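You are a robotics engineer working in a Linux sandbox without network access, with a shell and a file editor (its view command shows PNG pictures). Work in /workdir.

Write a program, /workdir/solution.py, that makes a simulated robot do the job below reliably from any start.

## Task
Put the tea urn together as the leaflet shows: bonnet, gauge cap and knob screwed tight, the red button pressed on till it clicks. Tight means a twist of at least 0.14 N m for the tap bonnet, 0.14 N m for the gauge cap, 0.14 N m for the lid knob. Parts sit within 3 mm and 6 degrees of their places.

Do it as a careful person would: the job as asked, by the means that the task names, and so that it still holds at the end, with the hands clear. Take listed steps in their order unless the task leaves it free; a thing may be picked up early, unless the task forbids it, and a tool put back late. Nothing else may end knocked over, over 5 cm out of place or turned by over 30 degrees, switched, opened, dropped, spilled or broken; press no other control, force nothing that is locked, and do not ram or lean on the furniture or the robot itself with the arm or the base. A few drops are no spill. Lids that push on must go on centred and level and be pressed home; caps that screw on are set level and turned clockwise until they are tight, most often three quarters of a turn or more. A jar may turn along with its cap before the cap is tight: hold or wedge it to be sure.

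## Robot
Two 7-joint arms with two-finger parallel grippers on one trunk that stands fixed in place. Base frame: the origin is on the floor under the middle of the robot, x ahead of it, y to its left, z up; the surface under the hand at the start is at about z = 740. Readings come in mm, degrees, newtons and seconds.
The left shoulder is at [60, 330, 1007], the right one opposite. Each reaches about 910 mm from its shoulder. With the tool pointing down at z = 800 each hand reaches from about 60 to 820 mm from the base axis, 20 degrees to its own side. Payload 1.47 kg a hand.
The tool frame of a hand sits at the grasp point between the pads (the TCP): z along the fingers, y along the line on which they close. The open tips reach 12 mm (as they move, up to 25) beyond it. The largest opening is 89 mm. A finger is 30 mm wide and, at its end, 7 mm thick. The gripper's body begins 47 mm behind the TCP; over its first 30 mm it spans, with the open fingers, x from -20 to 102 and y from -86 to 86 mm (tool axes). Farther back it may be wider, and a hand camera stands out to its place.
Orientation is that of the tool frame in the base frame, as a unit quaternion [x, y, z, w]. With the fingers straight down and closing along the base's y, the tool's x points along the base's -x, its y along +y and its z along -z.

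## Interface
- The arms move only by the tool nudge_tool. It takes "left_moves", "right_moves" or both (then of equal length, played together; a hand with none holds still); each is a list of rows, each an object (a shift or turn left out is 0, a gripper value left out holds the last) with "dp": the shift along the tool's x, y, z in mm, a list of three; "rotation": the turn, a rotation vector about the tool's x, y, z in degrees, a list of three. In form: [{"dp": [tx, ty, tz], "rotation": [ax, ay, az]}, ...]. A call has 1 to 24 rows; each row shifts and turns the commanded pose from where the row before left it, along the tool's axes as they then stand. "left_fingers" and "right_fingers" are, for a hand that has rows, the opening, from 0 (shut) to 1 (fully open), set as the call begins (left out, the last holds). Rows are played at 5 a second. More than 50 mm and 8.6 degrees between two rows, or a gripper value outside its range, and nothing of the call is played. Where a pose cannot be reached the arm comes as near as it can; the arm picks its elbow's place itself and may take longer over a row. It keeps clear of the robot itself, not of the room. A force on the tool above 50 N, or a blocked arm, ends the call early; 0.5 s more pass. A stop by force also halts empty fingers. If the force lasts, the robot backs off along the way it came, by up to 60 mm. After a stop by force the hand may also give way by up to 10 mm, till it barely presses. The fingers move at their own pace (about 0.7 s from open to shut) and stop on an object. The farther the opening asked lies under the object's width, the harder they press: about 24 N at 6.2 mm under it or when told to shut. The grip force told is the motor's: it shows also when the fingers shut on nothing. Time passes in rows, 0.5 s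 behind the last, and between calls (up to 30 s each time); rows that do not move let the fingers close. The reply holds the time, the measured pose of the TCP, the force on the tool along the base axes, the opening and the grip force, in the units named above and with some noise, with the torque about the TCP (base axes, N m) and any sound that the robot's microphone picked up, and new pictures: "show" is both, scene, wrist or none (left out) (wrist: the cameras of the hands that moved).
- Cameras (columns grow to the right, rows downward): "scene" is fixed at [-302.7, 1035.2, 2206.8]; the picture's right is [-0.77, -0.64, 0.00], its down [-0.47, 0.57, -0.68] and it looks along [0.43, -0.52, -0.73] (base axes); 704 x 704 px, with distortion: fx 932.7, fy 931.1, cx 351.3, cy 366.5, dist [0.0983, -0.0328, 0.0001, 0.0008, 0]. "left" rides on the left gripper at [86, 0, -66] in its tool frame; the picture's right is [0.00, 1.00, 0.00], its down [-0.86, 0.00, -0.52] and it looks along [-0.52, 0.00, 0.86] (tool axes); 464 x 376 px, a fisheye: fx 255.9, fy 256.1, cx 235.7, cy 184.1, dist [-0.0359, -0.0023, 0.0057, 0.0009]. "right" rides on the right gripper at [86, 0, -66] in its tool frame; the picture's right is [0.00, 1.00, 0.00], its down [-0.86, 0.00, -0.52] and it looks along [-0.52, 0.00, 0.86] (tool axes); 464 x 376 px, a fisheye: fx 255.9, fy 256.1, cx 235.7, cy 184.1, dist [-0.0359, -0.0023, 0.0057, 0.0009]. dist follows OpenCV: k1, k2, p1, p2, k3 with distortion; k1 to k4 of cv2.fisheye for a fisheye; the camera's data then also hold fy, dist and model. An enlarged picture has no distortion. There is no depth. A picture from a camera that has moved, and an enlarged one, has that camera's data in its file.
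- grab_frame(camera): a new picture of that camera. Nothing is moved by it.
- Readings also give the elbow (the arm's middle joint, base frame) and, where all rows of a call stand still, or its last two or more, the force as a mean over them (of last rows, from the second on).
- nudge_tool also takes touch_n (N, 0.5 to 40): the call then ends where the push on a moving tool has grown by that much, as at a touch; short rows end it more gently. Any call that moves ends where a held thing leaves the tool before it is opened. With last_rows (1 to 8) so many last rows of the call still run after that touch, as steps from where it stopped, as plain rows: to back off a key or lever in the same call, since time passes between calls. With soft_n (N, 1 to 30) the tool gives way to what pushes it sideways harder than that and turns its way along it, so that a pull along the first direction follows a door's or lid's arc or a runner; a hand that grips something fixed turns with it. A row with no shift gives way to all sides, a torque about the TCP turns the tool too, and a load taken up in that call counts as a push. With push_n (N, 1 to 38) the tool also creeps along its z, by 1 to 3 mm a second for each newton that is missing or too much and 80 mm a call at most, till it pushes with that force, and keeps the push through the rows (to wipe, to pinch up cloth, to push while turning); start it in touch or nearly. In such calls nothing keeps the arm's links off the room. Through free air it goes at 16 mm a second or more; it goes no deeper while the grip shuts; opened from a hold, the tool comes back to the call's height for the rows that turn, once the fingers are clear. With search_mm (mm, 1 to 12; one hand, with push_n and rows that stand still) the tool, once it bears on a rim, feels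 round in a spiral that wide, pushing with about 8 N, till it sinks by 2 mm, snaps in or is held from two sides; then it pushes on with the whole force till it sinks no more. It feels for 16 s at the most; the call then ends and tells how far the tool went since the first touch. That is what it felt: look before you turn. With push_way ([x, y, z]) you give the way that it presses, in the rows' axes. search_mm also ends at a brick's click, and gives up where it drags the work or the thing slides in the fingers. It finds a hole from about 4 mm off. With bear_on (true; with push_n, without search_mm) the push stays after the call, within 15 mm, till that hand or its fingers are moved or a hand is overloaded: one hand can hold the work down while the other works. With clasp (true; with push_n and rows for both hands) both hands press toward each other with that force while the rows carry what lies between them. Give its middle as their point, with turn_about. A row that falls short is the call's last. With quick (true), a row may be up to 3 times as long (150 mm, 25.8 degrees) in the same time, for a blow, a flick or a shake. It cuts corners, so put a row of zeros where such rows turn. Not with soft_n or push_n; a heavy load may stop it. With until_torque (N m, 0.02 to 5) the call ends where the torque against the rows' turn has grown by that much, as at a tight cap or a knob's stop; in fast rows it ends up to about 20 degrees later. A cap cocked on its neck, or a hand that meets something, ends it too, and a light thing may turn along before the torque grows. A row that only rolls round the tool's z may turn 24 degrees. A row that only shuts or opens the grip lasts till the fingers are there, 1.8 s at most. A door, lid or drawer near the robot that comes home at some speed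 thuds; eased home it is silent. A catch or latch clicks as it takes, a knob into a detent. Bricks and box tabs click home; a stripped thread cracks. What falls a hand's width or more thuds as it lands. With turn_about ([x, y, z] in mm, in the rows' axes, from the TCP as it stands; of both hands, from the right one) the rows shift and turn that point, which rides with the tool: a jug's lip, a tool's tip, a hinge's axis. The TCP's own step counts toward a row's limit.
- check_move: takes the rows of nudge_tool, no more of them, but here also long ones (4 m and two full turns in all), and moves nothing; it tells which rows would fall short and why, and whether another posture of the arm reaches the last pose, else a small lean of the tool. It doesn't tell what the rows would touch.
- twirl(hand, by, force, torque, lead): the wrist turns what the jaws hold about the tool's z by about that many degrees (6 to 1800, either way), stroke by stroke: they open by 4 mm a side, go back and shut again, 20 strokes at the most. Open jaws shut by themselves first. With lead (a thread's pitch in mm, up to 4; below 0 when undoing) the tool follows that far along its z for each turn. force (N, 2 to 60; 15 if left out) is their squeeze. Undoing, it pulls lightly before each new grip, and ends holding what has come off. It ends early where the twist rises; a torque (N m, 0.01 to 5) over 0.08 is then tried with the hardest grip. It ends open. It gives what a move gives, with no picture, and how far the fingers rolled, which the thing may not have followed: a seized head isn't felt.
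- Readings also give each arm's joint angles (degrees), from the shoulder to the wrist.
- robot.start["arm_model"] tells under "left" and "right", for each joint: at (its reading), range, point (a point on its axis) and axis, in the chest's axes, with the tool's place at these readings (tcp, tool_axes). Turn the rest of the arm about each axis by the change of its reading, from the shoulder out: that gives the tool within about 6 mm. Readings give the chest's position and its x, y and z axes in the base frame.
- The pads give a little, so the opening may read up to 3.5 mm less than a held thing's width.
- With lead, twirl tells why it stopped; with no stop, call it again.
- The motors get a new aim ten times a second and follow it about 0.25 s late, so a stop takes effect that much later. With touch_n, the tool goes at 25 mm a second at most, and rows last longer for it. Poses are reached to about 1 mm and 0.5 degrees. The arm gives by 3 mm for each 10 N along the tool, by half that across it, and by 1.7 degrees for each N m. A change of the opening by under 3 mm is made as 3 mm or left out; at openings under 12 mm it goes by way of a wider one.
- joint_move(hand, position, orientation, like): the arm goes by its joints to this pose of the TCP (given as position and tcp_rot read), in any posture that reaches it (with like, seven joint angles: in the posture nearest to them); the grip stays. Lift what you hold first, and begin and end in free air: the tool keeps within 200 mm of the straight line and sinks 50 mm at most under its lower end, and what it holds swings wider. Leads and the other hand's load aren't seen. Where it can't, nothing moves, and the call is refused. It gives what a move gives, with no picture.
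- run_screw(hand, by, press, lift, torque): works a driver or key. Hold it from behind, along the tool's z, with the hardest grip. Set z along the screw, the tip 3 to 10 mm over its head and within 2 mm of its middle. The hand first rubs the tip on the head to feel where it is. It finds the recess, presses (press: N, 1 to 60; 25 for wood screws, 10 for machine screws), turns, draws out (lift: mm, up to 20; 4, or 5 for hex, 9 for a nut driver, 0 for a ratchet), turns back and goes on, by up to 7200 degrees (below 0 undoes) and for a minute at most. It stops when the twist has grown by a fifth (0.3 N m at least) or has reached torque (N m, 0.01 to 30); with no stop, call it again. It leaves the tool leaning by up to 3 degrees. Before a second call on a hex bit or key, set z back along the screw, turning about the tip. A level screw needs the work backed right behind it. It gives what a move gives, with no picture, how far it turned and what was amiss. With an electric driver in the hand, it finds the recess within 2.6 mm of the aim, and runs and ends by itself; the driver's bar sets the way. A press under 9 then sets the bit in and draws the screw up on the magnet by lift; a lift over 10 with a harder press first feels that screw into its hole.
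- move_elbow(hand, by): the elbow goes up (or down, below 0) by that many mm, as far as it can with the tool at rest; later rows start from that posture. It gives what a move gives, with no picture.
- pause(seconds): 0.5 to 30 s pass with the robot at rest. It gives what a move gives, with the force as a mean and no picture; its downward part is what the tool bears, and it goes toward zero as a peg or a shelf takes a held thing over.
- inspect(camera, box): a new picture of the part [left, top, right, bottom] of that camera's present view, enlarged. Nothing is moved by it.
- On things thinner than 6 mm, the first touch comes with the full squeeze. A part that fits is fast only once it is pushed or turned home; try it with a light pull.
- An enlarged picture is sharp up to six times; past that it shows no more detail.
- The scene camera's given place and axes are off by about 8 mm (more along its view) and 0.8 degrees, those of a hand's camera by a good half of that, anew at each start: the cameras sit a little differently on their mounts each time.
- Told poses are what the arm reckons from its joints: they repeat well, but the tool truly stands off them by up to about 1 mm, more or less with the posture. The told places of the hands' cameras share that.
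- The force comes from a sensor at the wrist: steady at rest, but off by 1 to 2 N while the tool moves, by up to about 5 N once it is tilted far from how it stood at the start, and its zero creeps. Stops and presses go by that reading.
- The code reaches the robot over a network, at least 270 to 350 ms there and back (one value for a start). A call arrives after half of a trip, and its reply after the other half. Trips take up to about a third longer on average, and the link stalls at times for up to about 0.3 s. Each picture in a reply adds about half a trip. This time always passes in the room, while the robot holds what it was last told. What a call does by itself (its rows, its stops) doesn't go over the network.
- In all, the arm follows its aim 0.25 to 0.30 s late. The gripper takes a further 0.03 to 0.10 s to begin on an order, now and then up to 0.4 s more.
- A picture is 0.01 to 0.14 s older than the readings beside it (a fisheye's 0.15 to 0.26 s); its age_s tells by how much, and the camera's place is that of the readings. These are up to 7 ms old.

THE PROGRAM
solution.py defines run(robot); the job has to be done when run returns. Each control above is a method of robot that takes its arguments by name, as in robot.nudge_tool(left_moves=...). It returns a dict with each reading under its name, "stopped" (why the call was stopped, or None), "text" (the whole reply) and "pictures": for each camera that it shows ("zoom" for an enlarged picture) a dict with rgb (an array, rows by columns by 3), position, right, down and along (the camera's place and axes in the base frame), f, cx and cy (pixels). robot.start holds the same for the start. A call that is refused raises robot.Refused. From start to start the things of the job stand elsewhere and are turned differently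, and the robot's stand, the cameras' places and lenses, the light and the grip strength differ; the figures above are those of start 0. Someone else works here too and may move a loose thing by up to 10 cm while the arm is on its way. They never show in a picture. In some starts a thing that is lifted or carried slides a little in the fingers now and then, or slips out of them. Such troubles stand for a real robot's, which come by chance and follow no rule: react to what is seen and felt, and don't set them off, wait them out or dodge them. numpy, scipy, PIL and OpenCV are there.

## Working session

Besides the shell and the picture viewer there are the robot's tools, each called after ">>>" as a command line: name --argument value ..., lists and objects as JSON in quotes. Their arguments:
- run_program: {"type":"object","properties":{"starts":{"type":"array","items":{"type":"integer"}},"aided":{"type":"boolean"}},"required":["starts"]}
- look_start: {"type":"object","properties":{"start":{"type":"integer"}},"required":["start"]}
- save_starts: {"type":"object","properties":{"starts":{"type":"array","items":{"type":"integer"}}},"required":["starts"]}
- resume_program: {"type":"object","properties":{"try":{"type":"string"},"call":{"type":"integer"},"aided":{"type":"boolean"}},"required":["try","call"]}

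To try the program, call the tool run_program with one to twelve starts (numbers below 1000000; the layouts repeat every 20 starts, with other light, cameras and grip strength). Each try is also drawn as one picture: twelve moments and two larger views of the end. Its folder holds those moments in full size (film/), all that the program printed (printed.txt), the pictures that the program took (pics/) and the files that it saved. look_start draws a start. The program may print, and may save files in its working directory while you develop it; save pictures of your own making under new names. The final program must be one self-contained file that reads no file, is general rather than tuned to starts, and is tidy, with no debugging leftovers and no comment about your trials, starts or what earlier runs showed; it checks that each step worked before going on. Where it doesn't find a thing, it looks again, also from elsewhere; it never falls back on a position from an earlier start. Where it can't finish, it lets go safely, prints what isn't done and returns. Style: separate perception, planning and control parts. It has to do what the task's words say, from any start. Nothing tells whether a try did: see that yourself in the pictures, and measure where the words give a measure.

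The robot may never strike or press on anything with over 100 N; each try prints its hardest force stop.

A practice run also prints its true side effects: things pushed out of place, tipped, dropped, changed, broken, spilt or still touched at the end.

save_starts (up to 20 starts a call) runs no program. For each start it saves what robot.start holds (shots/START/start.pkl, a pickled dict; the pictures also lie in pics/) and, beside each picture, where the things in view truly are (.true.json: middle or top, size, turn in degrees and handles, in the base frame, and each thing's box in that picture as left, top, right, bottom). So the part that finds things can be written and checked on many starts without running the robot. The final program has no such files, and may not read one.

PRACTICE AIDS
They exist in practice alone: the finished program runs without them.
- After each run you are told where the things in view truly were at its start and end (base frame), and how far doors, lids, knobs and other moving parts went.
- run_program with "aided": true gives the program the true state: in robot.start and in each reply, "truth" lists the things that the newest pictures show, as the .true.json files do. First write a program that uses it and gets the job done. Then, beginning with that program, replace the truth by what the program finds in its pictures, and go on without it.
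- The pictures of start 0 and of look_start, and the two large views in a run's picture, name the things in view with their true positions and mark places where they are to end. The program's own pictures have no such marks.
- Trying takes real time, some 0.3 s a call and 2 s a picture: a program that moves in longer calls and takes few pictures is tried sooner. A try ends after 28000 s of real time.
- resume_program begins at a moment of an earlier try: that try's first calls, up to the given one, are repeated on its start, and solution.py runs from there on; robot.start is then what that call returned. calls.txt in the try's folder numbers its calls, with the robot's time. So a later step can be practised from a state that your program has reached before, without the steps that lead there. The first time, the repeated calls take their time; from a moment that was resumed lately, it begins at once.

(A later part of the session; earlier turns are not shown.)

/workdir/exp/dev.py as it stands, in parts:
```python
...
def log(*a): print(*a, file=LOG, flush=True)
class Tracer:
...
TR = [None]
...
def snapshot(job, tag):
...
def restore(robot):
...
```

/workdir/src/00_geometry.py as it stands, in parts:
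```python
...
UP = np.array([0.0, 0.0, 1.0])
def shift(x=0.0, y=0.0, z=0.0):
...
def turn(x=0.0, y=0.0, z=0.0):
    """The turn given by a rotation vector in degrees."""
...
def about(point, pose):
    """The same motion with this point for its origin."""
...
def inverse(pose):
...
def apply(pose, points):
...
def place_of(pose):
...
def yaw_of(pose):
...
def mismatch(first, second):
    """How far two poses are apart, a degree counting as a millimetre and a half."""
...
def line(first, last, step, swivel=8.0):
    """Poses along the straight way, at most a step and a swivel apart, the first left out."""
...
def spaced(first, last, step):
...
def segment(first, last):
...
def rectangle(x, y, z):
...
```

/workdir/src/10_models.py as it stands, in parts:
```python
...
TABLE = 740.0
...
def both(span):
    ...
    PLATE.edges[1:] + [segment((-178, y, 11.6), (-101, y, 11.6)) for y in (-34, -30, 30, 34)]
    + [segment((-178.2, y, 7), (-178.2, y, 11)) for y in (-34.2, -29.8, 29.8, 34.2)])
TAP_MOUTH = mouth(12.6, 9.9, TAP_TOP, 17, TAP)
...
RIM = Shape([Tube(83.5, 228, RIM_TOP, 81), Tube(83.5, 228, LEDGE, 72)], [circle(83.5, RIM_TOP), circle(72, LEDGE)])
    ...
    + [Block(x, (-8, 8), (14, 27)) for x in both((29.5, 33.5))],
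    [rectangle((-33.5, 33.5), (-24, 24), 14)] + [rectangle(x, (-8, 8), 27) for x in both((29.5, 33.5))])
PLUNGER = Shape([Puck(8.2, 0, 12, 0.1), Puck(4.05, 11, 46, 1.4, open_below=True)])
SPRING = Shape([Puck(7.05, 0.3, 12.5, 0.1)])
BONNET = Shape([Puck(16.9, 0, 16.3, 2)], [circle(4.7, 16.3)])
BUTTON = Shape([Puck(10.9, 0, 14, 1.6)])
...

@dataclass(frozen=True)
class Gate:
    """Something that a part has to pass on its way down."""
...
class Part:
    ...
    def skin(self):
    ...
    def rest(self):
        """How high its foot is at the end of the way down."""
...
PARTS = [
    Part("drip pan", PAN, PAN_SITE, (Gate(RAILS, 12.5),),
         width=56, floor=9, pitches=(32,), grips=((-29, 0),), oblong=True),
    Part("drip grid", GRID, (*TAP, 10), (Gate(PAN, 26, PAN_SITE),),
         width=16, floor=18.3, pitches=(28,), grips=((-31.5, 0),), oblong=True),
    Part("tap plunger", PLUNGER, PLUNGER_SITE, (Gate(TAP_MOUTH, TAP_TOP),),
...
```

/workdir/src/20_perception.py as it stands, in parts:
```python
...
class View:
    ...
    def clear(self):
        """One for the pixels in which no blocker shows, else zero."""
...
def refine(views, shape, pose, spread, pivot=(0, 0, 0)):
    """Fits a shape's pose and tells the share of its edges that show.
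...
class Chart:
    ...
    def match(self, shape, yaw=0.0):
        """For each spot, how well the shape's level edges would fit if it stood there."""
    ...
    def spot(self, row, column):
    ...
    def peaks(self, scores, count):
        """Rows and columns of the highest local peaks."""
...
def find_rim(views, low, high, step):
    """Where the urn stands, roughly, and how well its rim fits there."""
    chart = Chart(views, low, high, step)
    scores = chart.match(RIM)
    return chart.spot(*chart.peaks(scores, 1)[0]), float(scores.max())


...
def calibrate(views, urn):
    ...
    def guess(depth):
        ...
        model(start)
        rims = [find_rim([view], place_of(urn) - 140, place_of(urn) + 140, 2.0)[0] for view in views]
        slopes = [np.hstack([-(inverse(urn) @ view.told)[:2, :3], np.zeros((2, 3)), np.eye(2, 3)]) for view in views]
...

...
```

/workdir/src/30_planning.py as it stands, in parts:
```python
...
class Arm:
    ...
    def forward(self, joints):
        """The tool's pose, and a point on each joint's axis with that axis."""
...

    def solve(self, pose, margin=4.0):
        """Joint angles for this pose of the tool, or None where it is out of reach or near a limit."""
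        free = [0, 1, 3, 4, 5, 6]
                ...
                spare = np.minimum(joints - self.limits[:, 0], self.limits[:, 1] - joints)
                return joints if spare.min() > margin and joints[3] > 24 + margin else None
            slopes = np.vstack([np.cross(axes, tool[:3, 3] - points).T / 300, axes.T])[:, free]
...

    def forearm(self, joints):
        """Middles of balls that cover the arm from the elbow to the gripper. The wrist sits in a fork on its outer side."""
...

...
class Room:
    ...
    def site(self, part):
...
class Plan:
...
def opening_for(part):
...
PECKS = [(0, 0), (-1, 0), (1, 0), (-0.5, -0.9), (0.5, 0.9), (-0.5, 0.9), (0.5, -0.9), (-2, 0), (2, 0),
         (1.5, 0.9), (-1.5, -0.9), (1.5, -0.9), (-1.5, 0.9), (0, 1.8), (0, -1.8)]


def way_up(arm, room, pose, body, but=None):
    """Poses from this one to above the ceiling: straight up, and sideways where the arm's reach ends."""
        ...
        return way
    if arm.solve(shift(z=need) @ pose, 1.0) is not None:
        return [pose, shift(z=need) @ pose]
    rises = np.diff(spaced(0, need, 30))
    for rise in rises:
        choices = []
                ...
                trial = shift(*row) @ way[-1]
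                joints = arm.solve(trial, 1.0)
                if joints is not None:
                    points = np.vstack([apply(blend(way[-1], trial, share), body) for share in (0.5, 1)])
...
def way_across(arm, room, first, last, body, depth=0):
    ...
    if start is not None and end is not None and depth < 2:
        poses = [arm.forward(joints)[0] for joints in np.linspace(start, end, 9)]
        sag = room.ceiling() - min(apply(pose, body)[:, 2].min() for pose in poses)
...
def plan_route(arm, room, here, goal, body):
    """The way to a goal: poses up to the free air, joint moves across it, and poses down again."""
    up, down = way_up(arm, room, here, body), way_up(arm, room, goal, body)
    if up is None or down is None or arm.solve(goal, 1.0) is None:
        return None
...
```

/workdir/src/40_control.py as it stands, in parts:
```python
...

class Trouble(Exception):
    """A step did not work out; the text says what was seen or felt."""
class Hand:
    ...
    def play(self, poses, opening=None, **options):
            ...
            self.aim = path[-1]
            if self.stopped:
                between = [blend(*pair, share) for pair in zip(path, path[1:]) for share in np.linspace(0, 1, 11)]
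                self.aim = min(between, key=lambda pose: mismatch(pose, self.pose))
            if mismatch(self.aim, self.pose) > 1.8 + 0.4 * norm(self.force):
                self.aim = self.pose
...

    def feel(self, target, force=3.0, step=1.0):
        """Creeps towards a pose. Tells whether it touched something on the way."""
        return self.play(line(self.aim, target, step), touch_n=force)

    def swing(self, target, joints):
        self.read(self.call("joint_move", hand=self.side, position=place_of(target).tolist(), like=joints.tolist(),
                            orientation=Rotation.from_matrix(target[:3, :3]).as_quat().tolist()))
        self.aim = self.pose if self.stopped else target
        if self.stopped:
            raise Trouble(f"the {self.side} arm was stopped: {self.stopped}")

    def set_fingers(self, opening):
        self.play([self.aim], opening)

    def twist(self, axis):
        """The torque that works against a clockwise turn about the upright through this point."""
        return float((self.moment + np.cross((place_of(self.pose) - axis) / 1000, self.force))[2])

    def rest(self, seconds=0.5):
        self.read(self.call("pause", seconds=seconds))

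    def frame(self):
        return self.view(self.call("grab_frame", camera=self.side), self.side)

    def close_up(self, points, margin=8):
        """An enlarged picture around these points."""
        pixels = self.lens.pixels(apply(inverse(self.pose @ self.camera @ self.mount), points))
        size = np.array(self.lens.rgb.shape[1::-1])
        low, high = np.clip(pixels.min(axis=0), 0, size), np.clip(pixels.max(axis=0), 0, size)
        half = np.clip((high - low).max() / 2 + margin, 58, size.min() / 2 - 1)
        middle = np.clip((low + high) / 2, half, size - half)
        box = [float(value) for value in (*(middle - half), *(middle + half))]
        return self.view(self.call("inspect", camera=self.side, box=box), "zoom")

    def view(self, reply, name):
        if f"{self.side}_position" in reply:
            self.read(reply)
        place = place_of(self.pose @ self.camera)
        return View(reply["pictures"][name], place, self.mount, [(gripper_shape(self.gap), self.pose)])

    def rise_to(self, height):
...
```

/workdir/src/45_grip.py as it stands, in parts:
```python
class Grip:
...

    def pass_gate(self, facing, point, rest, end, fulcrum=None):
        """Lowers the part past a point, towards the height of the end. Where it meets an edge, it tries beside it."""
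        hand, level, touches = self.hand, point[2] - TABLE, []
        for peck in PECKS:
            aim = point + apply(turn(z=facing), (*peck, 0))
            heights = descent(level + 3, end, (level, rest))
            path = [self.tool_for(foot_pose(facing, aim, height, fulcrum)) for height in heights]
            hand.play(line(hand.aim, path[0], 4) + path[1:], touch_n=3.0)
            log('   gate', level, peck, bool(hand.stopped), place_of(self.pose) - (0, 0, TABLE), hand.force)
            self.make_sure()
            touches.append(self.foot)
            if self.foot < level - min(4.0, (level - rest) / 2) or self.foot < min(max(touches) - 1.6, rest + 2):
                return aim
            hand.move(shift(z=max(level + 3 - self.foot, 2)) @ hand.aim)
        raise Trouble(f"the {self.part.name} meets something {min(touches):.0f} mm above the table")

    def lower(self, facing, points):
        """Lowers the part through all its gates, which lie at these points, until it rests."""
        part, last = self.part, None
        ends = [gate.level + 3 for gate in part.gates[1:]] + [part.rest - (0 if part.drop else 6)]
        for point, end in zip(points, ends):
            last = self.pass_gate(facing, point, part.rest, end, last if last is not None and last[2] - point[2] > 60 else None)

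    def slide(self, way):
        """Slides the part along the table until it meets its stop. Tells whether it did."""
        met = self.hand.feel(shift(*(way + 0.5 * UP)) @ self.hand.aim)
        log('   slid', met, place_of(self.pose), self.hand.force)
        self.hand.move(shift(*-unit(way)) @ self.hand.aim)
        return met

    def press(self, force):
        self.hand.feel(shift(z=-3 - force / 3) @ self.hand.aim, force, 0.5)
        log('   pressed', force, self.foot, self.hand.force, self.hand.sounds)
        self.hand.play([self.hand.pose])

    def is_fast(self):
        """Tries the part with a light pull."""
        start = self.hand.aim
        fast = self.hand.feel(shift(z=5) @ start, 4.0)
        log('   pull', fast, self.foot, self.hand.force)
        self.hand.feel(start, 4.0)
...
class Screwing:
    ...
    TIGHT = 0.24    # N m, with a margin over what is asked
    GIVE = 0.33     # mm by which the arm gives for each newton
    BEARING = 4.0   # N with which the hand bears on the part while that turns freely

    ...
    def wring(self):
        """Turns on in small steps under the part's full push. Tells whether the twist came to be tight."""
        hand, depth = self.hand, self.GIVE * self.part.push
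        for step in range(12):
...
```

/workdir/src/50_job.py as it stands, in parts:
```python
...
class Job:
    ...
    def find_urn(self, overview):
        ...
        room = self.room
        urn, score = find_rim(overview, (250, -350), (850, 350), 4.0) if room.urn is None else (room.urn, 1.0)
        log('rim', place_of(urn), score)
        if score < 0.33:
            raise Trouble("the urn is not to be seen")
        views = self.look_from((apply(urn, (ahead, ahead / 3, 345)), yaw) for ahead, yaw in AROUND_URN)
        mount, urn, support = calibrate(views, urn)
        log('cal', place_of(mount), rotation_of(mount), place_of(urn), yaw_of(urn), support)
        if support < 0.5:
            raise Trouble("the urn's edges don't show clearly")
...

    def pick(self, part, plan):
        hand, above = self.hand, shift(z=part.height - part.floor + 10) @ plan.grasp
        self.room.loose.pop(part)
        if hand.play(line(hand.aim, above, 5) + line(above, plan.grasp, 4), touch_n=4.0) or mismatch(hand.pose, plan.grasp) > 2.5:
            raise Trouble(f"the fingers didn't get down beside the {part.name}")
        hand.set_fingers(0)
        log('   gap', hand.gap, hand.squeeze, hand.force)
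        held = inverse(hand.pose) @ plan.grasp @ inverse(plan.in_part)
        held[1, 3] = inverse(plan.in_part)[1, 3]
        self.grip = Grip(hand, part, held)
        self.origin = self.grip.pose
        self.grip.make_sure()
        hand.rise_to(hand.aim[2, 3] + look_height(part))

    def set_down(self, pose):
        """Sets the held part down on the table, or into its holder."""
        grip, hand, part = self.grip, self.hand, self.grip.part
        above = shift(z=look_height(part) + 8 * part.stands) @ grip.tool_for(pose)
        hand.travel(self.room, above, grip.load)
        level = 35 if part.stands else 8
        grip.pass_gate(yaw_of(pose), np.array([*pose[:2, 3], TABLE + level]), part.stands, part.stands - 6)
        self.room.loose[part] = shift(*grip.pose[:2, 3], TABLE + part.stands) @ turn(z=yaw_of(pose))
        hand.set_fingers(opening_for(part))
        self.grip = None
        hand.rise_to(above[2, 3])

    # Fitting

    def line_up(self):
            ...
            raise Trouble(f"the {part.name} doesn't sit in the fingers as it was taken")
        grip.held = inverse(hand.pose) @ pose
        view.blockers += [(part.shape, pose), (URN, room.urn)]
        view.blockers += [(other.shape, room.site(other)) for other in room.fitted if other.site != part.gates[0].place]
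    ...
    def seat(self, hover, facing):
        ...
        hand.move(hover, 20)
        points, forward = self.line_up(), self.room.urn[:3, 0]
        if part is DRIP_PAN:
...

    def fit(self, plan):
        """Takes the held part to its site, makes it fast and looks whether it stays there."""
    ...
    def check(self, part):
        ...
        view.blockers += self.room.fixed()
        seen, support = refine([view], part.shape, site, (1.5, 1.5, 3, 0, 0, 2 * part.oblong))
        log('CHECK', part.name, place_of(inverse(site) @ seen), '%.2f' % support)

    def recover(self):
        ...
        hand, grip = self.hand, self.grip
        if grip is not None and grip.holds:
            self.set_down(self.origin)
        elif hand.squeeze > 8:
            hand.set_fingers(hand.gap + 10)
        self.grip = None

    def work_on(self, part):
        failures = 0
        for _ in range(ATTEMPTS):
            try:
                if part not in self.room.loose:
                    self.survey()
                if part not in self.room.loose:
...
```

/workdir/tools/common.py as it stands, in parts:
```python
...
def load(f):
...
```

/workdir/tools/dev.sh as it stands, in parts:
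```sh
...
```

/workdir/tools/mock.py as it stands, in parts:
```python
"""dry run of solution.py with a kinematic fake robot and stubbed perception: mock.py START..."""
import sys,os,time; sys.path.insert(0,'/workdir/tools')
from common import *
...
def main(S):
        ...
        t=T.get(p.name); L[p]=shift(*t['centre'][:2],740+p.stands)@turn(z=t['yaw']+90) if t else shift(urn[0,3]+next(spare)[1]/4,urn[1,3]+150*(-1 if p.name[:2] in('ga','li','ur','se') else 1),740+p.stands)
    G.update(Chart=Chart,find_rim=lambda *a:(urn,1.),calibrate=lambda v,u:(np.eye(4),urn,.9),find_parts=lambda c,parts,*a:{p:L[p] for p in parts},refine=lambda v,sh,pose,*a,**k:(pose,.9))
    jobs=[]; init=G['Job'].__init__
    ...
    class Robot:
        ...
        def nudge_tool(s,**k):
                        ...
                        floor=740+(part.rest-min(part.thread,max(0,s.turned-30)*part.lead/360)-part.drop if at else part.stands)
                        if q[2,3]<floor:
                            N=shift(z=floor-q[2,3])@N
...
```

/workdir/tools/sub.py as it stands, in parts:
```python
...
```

View /workdir/view/a.png

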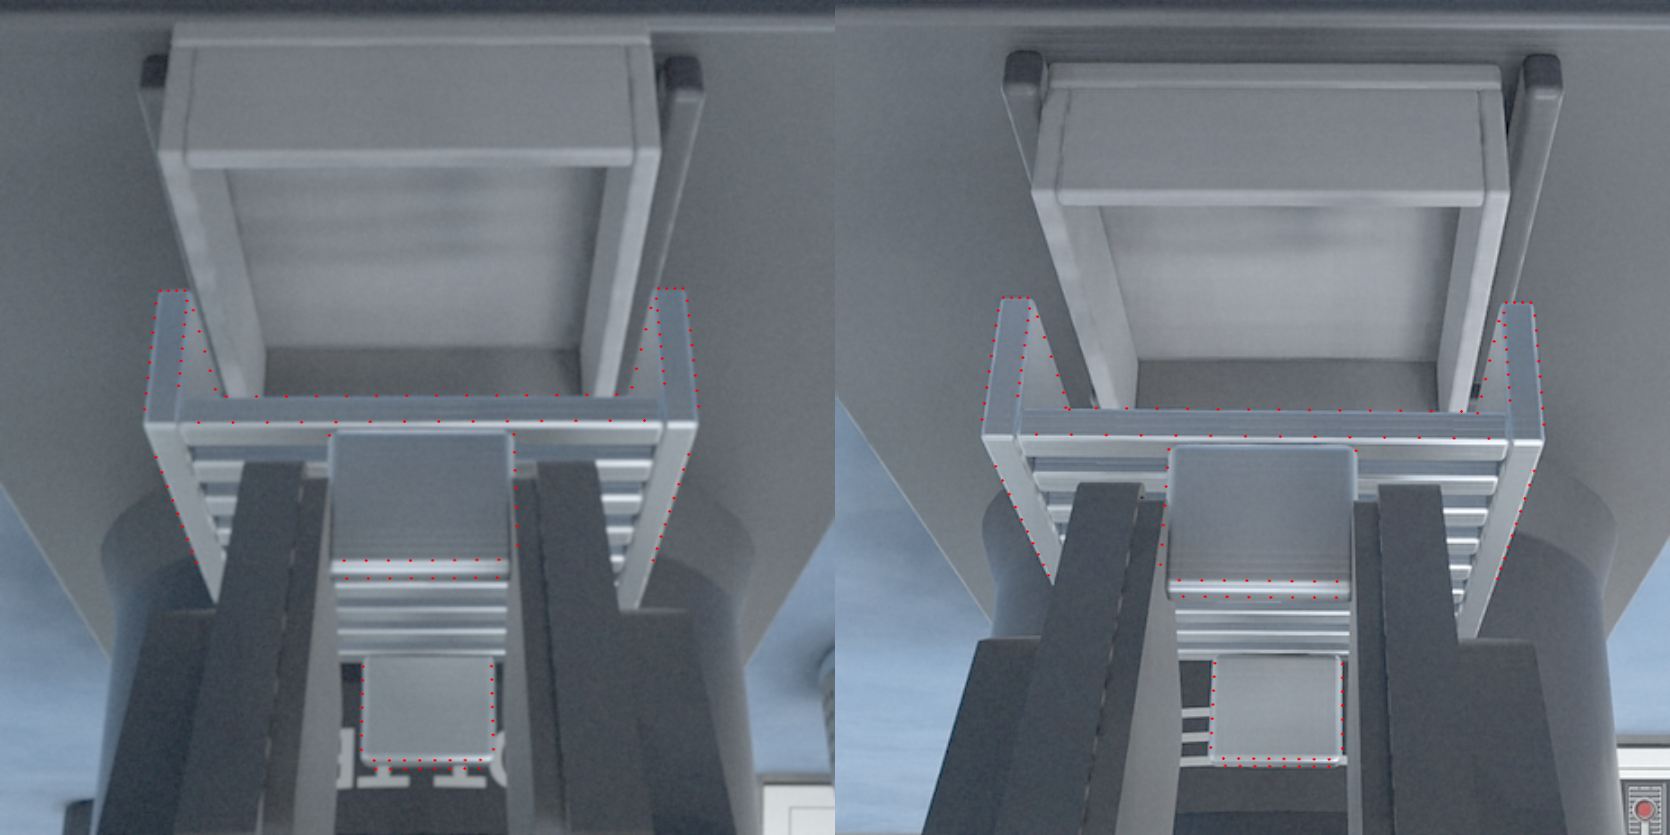

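```bash
cd /workdir && cat > /tmp/e.py <<'E'
import sys; sys.path.insert(0,'/workdir/tools')
from sub import *
sub('00','''@dataclass(frozen=True)
class Shape:''','''def uprights(xs, ys, z):
    return np.vstack([segment((x, y, z[0]), (x, y, z[1])) for x in xs for y in ys])


@dataclass(frozen=True)
class Shape:''')
sub('10','''    [rectangle((-33.5, 33.5), (-24, 24), 14)] + [rectangle(x, (-8, 8), 27) for x in both((29.5, 33.5))])''',
'''    [rectangle((-33.5, 33.5), (-24, 24), 14)] + [rectangle(x, (-8, 8), 27) for x in both((29.5, 33.5))]
    + [rectangle((-33.5, 33.5), y, 0) for y in both((21, 24))]
    + [segment((x, -21, 11), (x, 21, 11)) for x in (-33.5, 33.5)]
    + [uprights((-33.5, 33.5), (-24, -21, 21, 24), (0, 12)), uprights((-33, -29.5, 29.5, 33), (-8, 8), (15, 27))])''')
sub('10','''    + [segment((-178.2, y, 7), (-178.2, y, 11)) for y in (-34.2, -29.8, 29.8, 34.2)])''','''    + [uprights([-178.2], (-34.2, -29.8, 29.8, 34.2), (7, 11))])''')
# planning
sub('30','''         (1.5, 0.9), (-1.5, -0.9), (1.5, -0.9), (-1.5, 0.9), (0, 1.8), (0, -1.8)]
''','''         (1.5, 0.9), (-1.5, -0.9), (1.5, -0.9), (-1.5, 0.9), (0, 1.8), (0, -1.8)]
SIDE_PECKS = [(0, 0), (0, 1), (0, -1), (0, 2), (0, -2), (0, 3), (0, -3)]
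''')
sub('30','''    if arm.solve(shift(z=need) @ pose, 1.0) is not None:
        return [pose, shift(z=need) @ pose]
    rises = np.diff(spaced(0, need, 30))
    for rise in rises:''','''    if arm.solve(shift(z=need) @ pose, 1.0, 31) is not None:
        return [pose, shift(z=need) @ pose]
    for rise in np.diff(spaced(0, need, 30)):''')
sub('30','''                joints = arm.solve(trial, 1.0)
                if joints is not None:''','''                joints = arm.solve(trial, 1.0, 31)
                if joints is not None:''')
sub('30','''    def solve(self, pose, margin=4.0):
        """Joint angles for this pose of the tool, or None where it is out of reach or near a limit."""''','''    def solve(self, pose, margin=4.0, bend=0.0):
        """Joint angles for this pose of the tool, or None where it is near a limit or bends the elbow too little."""''')
sub('30','joints[3] > 24 + margin else None','joints[3] > max(24 + margin, bend) else None')
# control
sub('40','''            if self.stopped:
                return True
        return False
''','''            if self.stopped and "left the tool" in self.stopped:
                raise Trouble("it slipped out of the fingers")
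            if self.stopped:
                return True
        return False
''')
cut('40','    def feel(self, target','    def set_fingers','''    def feel(self, target, force=3.0, step=1.0):
        """Creeps towards a pose. Tells whether it touched something on the way."""
        return self.play(line(self.aim, target, step), touch_n=force)

    def probe(self, poses, force=3.5):
        """Follows the poses until something is in the way. A touch counts once it is felt twice at the same place."""
        touch = None
        while poses and self.play(poses, touch_n=force):
            if touch is not None and mismatch(touch, self.pose) < 0.8:
                return True
            touch, left = self.pose, mismatch(self.aim, poses[-1])
            poses = [pose for pose in poses if mismatch(pose, poses[-1]) < left - 0.3]
            poses[:1] = line(self.aim, poses[0], 1.0) if poses else []
        return False

    def feel_for_hole(self, width, force=8.0):
        """Bears down and feels round in a spiral until the held thing sinks."""
        down = (self.aim[:3, :3].T @ -UP).tolist()
        reply = self.call("nudge_tool", **{f"{self.side}_moves": [{"dp": [0, 0, 0]}] * 2}, push_n=force, search_mm=width, push_way=down)
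        self.read(reply)
        self.aim = shift(*-self.force * GIVE) @ self.pose
        log('   searched', place_of(self.pose), self.force, reply['text'][-300:].replace('\\n', ' / '))
        self.play([shift(z=0.3) @ self.pose])

    def swing(self, target, joints):
        """Goes by the joints. Where the robot finds no such way, the tool follows the same arc row by row."""
        try:
            self.read(self.robot.joint_move(hand=self.side, position=place_of(target).tolist(), like=joints.tolist(),
                                            orientation=Rotation.from_matrix(target[:3, :3]).as_quat().tolist()))
        except self.robot.Refused:
            log('   refused', self.joints, joints, place_of(target), yaw_of(target))
            arc = [self.aim, *self.arm.arc(self.joints, joints)[1:-1], target]
            self.glide([pose for pair in zip(arc, arc[1:]) for pose in line(*pair, 45)])
            return self.move(target)
        self.aim = self.pose if self.stopped else target
        if self.stopped:
            raise Trouble(f"the {self.side} arm was stopped: {self.stopped}")

''')
sub('40','''class Trouble(Exception):''','''GIVE = np.array([0.15, 0.15, 0.33])   # mm by which an arm that points down gives for each newton


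class Trouble(Exception):''')
sub('30','''    def forearm(self, joints):''','''    def arc(self, start, end):
        """Poses of the tool while the joints go straight from one posture to another."""
        return [self.forward(joints)[0] for joints in np.linspace(start, end, 9)]

    def forearm(self, joints):''')
sub('30','poses = [arm.forward(joints)[0] for joints in np.linspace(start, end, 9)]','poses = arm.arc(start, end)')
cut('45','    def pass_gate(','    def press(','''    def pass_gate(self, facing, point, rest, end, fulcrum=None):
        """Lowers the part past a point, towards the height of the end. Where it meets an edge, it tries beside it."""
        hand, level, touches = self.hand, point[2] - TABLE, []
        through = level - min(4.0, (level - rest) / 2)
        for count, peck in enumerate(SIDE_PECKS if self.part.oblong else PECKS):
            aim = point + apply(turn(z=facing), (*peck, 0))
            path = [self.tool_for(foot_pose(facing, aim, height, fulcrum)) for height in descent(level + 3, end, (level, rest))]
            hand.probe(line(hand.aim, path[0], 4) + path[1:])
            log('   gate', level, peck, bool(hand.stopped), place_of(self.pose) - (0, 0, TABLE), hand.force)
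            self.make_sure()
            touches.append(self.foot)
            if self.part.thread and self.foot > through and count % 5 == 0:
                hand.feel_for_hole(3 + count // 5)
                aim[:2] = self.pose[:2, 3]
                if self.foot < max(touches) - 1.6:
                    hand.probe(line(hand.aim, shift(z=end - self.foot) @ hand.aim, 1.0))
                log('   sunk', place_of(self.pose) - (0, 0, TABLE), hand.force)
            if self.foot < through or self.foot < min(max(touches) - 1.6, rest + 2):
                return aim
            hand.move(shift(z=max(level + 3 - self.foot, 2)) @ hand.aim)
        raise Trouble(f"the {self.part.name} meets something {min(touches):.0f} mm above the table")

    def lower(self, facing, points):
        """Lowers the part through all its gates, which lie at these points, until it rests."""
        part, last = self.part, None
        ends = [gate.level + 3 for gate in part.gates[1:]] + [part.rest - (0 if part.drop else 6)]
        for point, end in zip(points, ends):
            last = self.pass_gate(facing, point, part.rest, end, last if last is not None and last[2] - point[2] > 60 else None)

    def hinge_in(self, facing, point):
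        """Lowers the near end into a tray, draws it against the tray's near wall and then lets the far end down."""
        hand, ahead, depth = self.hand, turn(z=facing)[:3, 0], point[2] - TABLE - 6
        tipped = Grip(hand, self.part, self.held @ about((self.part.skin[:, 0].min(), 0, 0), turn(y=7)))
        inside = tipped.pass_gate(facing, point + 3.5 * ahead, self.part.rest, depth)
        drawn = foot_pose(facing, inside - 6.5 * ahead, depth)
        hand.probe(line(hand.aim, tipped.tool_for(drawn), 1.5))
        hand.probe(line(hand.aim, self.tool_for(drawn), 1.5, 1.0))
        hand.probe(line(hand.aim, shift(z=self.part.rest - 6 - self.foot) @ hand.aim, 1.0))
        log('   hinged', place_of(self.pose) - (0, 0, TABLE), hand.force)

    def slide_to(self, site):
        """Slides the part ahead until it meets its stop, which has to be at its site."""
        ahead = site[:3, 0]
        way = (place_of(site) - place_of(self.pose)) @ ahead + 6
        met = self.hand.probe(line(self.hand.aim, shift(*(way * ahead + 0.5 * UP)) @ self.hand.aim, 1.0))
        log('   slid', met, place_of(inverse(site) @ self.pose), self.hand.force)
        if not met or abs((place_of(site) - place_of(self.pose)) @ ahead) > 3.5:
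            raise Trouble(f"the {self.part.name} doesn't meet its stop where it should")
        self.hand.move(shift(*-ahead) @ self.hand.aim)

''')
sub('45','''    GIVE = 0.33     # mm by which the arm gives for each newton
''','')
s=open('/workdir/src/45_grip.py').read().replace('self.GIVE','GIVE[2]'); open('/workdir/src/45_grip.py','w').write(s)
# job
sub('50','''        urn, score = find_rim(overview, (250, -350), (850, 350), 4.0) if room.urn is None else (room.urn, 1.0)
        log('rim', place_of(urn), score)
        if score < 0.33:
            raise Trouble("the urn is not to be seen")
''','''        urn = room.urn
        if urn is None:
            overview += self.look_from(((x, 0, TABLE + 390), 0) for x in (520, 400))
            urn = find_rim(overview, (250, -350), (850, 350), 4.0)
            log('rim', place_of(urn))
''')
sub('50','if support < 0.5:','if support < 0.62:')
sub('20','''    """Where the urn stands, roughly, and how well its rim fits there."""
    chart = Chart(views, low, high, step)
    scores = chart.match(RIM)
    return chart.spot(*chart.peaks(scores, 1)[0]), float(scores.max())''','''    """Where the urn stands, roughly."""
    chart = Chart(views, low, high, step)
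    return chart.spot(*chart.peaks(chart.match(RIM), 1)[0])''')
sub('20','place_of(urn) + 140, 2.0)[0] for view','place_of(urn) + 140, 2.0) for view')
sub('/workdir/tools/mock.py','find_rim=lambda *a:(urn,1.)','find_rim=lambda *a:urn')
cut('50','    def pick(self','    # Fitting','''    def pick(self, part, plan):
        hand, above = self.hand, shift(z=part.height - part.floor + 10) @ plan.grasp
        hand.probe(line(hand.aim, above, 5) + line(above, plan.grasp, 4), 4.0)
        if mismatch(hand.pose, plan.grasp) > 2.5:
            raise Trouble(f"the fingers didn't get down beside the {part.name}")
        hand.set_fingers(0)
        log('   gap', hand.gap, hand.squeeze, hand.force)
        held = inverse(hand.pose) @ plan.grasp @ inverse(plan.in_part)
        held[1, 3] = inverse(plan.in_part)[1, 3]
        self.grip = Grip(hand, part, held)
        self.grip.make_sure()
        self.origin = self.room.loose.pop(part)
        hand.rise_to(hand.aim[2, 3] + look_height(part))

    def set_down(self, pose):
        """Sets the held part down on the table, or into its holder."""
        grip, hand, part = self.grip, self.hand, self.grip.part
        above = shift(z=look_height(part) + 8 * part.stands) @ grip.tool_for(pose)
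        hand.travel(self.room, above, grip.load)
        level = 35 if part.stands else 18
        grip.pass_gate(yaw_of(pose), np.array([*pose[:2, 3], TABLE + level]), part.stands, part.stands - 6)
        self.room.loose[part] = shift(*grip.pose[:2, 3], TABLE + part.stands) @ turn(z=yaw_of(pose))
        hand.set_fingers(opening_for(part))
        self.grip = None
        hand.rise_to(above[2, 3])

''')
sub('50','''        grip.held = inverse(hand.pose) @ pose
''','''        slid, grip.held = mismatch(grip.pose, pose), inverse(hand.pose) @ pose
        if slid > 9:
            raise Trouble(f"the {part.name} has slid in the fingers")
''')
cut('50','        points, forward = self.line_up()','    def fit(','''        points = self.line_up()
        if part is DRIP_PAN:
            points[0] -= 8 * self.room.urn[:3, 0]
        hand.move(grip.tool_for(foot_pose(facing, points[0], part.over)), 15)
        hand.sounds.clear()
        if part is DRIP_GRID:
            grip.hinge_in(facing, points[0])
        else:
            grip.lower(facing, points)
        if grip.foot > part.rest + 3:
            grip.press(8)
        if abs(grip.foot - part.rest) > 3.5:
            raise Trouble(f"the {part.name} rests {grip.foot - part.rest:.0f} mm above its seat")
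        if part.oblong:
            grip.slide_to(self.room.site(part))
        elif part is TAP_BUTTON:
            grip.snap_on()
        elif part.thread:
            Screwing(grip, self.room).run()

''')
sub('50','''        seen, support = refine([view], part.shape, site, (1.5, 1.5, 3, 0, 0, 2 * part.oblong))
        log('CHECK', part.name, place_of(inverse(site) @ seen), '%.2f' % support)''','''        seen, support = refine([view], part.shape, site, (1.5, 1.5, 3, 0, 0, 2 * part.oblong))
        log('CHECK', part.name, place_of(inverse(site) @ seen), '%.2f' % support)''')
sub('50','''        if grip is not None and grip.holds:
            self.set_down(self.origin)
        elif hand.squeeze > 8:
            hand.set_fingers(hand.gap + 10)
        self.grip = None
''','''        if grip is not None and grip.holds:
            for pose in [self.origin, *free_spots(self.room, grip.part)[:3]]:
                try:
                    return self.set_down(pose)
                except Trouble as trouble:
                    print(f"{grip.part.name}: {trouble}")
                    if not grip.holds:
                        break
        if hand.squeeze > 8:
            hand.set_fingers(hand.gap + 10)
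        self.grip = None
''')
E
python3 /tmp/e.py; cat > exp/f1.py <<'E'

GROUPS = [PARTS[:2], PARTS[2:6], PARTS[6:8], PARTS[8:]]
ATTEMPTS = 4
class Dropped(Exception): pass
_recover = Job.recover
def recover(job):
    g = job.grip
    if g is not None and job.hand.gap < 2.5:
        log('DROP', g.part.name, place_of(job.hand.pose)); job.hand.rest(3); job.grip = None; job.hand.set_fingers(40); raise Dropped
    _recover(job)
Job.recover = recover
def run(robot):
    if 'STATE' in globals(): job = restore(robot)
    else: TR[0] = Tracer(robot); job = Job(TR[0])
    for hand in job.hands.values(): hand.rise_to(TABLE + 390) if 'STATE' not in globals() else None
    for group in GROUPS:
        for part in group:
            if part in job.room.fitted: continue
            try: job.work_on(part)
            except Exception as e:
                log(traceback.format_exc()); print('SKIP', part.name, repr(e)[:100])
                if part not in (TAP_SPRING, LEAF_BASKET, FILTER_DISC, SPREADER): break
    try: job.finish()
    except Exception: log(traceback.format_exc())
    snapshot(job, 'end'); print('fitted', len(job.room.fitted))
E
tools/dev.sh exp/f1.py; cat tools/mockall.sh; python3 tools/mock.py 0
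```

```text
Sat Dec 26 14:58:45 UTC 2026
cd /workdir; python3 tools/mock.py 0 1 2 3 4 5 6 7 8 9 > /tmp/o1 2>&1 & python3 tools/mock.py 10 11 12 13 14 15 16 17 18 19 > /tmp/o2 2>&1; wait; cat /tmp/o1 /tmp/o2 | grep -v "^fitted 15" | uniq -c | cut -c1-200
drip pan: the drip pan doesn't meet its stop where it should
drip pan: the left hand has no free way
drip pan: the drip pan doesn't meet its stop where it should
drip pan: the left hand has no free way
SKIP drip pan Trouble('the drip pan could not be fitted')
fitted 13
mock 0 done 1021 s, 548 calls, cpu 25
```

```bash
cd /workdir && grep -n -B3 -A3 'no free way' /tmp/mock0/log.txt | cut -c1-170 | head -30; cat > /tmp/e.py <<'E'
import sys; sys.path.insert(0,'/workdir/tools')
from sub import *
sub('/workdir/tools/mock.py',"""                        if q[2,3]<floor:""","""                        if at and part.oblong and q[2,3]<floor+3 and q[0,3]>jobs[0].room.site(part)[0,3]+1:
                            s.P[h]=shift(x=jobs[0].room.site(part)[0,3]+1-q[0,3])@N; return s.reply(stopped='touch',text='')
                        if q[2,3]<floor:""")
E
python3 /tmp/e.py
```

```text
(no output)
```

```bash
cd /workdir && cat > /tmp/e.py <<'E'
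import sys; sys.path.insert(0,'/workdir/tools')
from sub import *
sub('30','def way_up(arm, room, pose, body, but=None):','def way_up(arm, room, pose, body, but=None, bend=31.0):')
sub('30','arm.solve(shift(z=need) @ pose, 1.0, 31)','arm.solve(shift(z=need) @ pose, 1.0, bend)')
sub('30','arm.solve(trial, 1.0, 31)','arm.solve(trial, 1.0, bend)')
sub('30','''    up, down = way_up(arm, room, here, body), way_up(arm, room, goal, body)
''','''    up, down = (way_up(arm, room, pose, body) or way_up(arm, room, pose, body, bend=0.0) for pose in (here, goal))
''')
E
python3 /tmp/e.py; tools/dev.sh exp/f1.py; bash tools/mockall.sh
```

```text
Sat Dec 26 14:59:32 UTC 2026
      1 mock 0 done 910 s, 506 calls, cpu 24
      1 UNREACHABLE right [ 467.1 -322.7 1130. ] None
      1 mock 1 done 953 s, 547 calls, cpu 24
      1 mock 2 done 845 s, 480 calls, cpu 16
      1 mock 3 done 950 s, 536 calls, cpu 21
      1 UNREACHABLE right [ 412.4 -339.3 1130. ] None
      1 mock 4 done 838 s, 462 calls, cpu 13
      1 mock 5 done 842 s, 468 calls, cpu 14
      1 mock 6 done 862 s, 484 calls, cpu 15
      1 mock 7 done 877 s, 476 calls, cpu 13
      1 mock 8 done 826 s, 454 calls, cpu 17
      1 mock 9 done 910 s, 504 calls, cpu 15
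      1 mock 10 done 870 s, 500 calls, cpu 15
      1 mock 11 done 937 s, 530 calls, cpu 16
      1 mock 12 done 813 s, 449 calls, cpu 14
      1 mock 13 done 911 s, 511 calls, cpu 24
      1 mock 14 done 964 s, 552 calls, cpu 26
      1 mock 15 done 969 s, 563 calls, cpu 28
      1 mock 16 done 846 s, 475 calls, cpu 14
      1 mock 17 done 866 s, 491 calls, cpu 16
      1 mock 18 done 917 s, 499 calls, cpu 14
      1 mock 19 done 882 s, 488 calls, cpu 14
```

```bash
cd /workdir && cat > /tmp/e.py <<'E'
import sys; sys.path.insert(0,'/workdir/tools')
from sub import *
sub('50','''        self.origin = self.room.loose.pop(part)
''','''        self.origin = self.grip.pose
        del self.room.loose[part]
''')
E
python3 /tmp/e.py; tools/dev.sh exp/f1.py; python3 tools/mock.py 2
```

```text
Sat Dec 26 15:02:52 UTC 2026
fitted 15
mock 2 done 845 s, 480 calls, cpu 14
```

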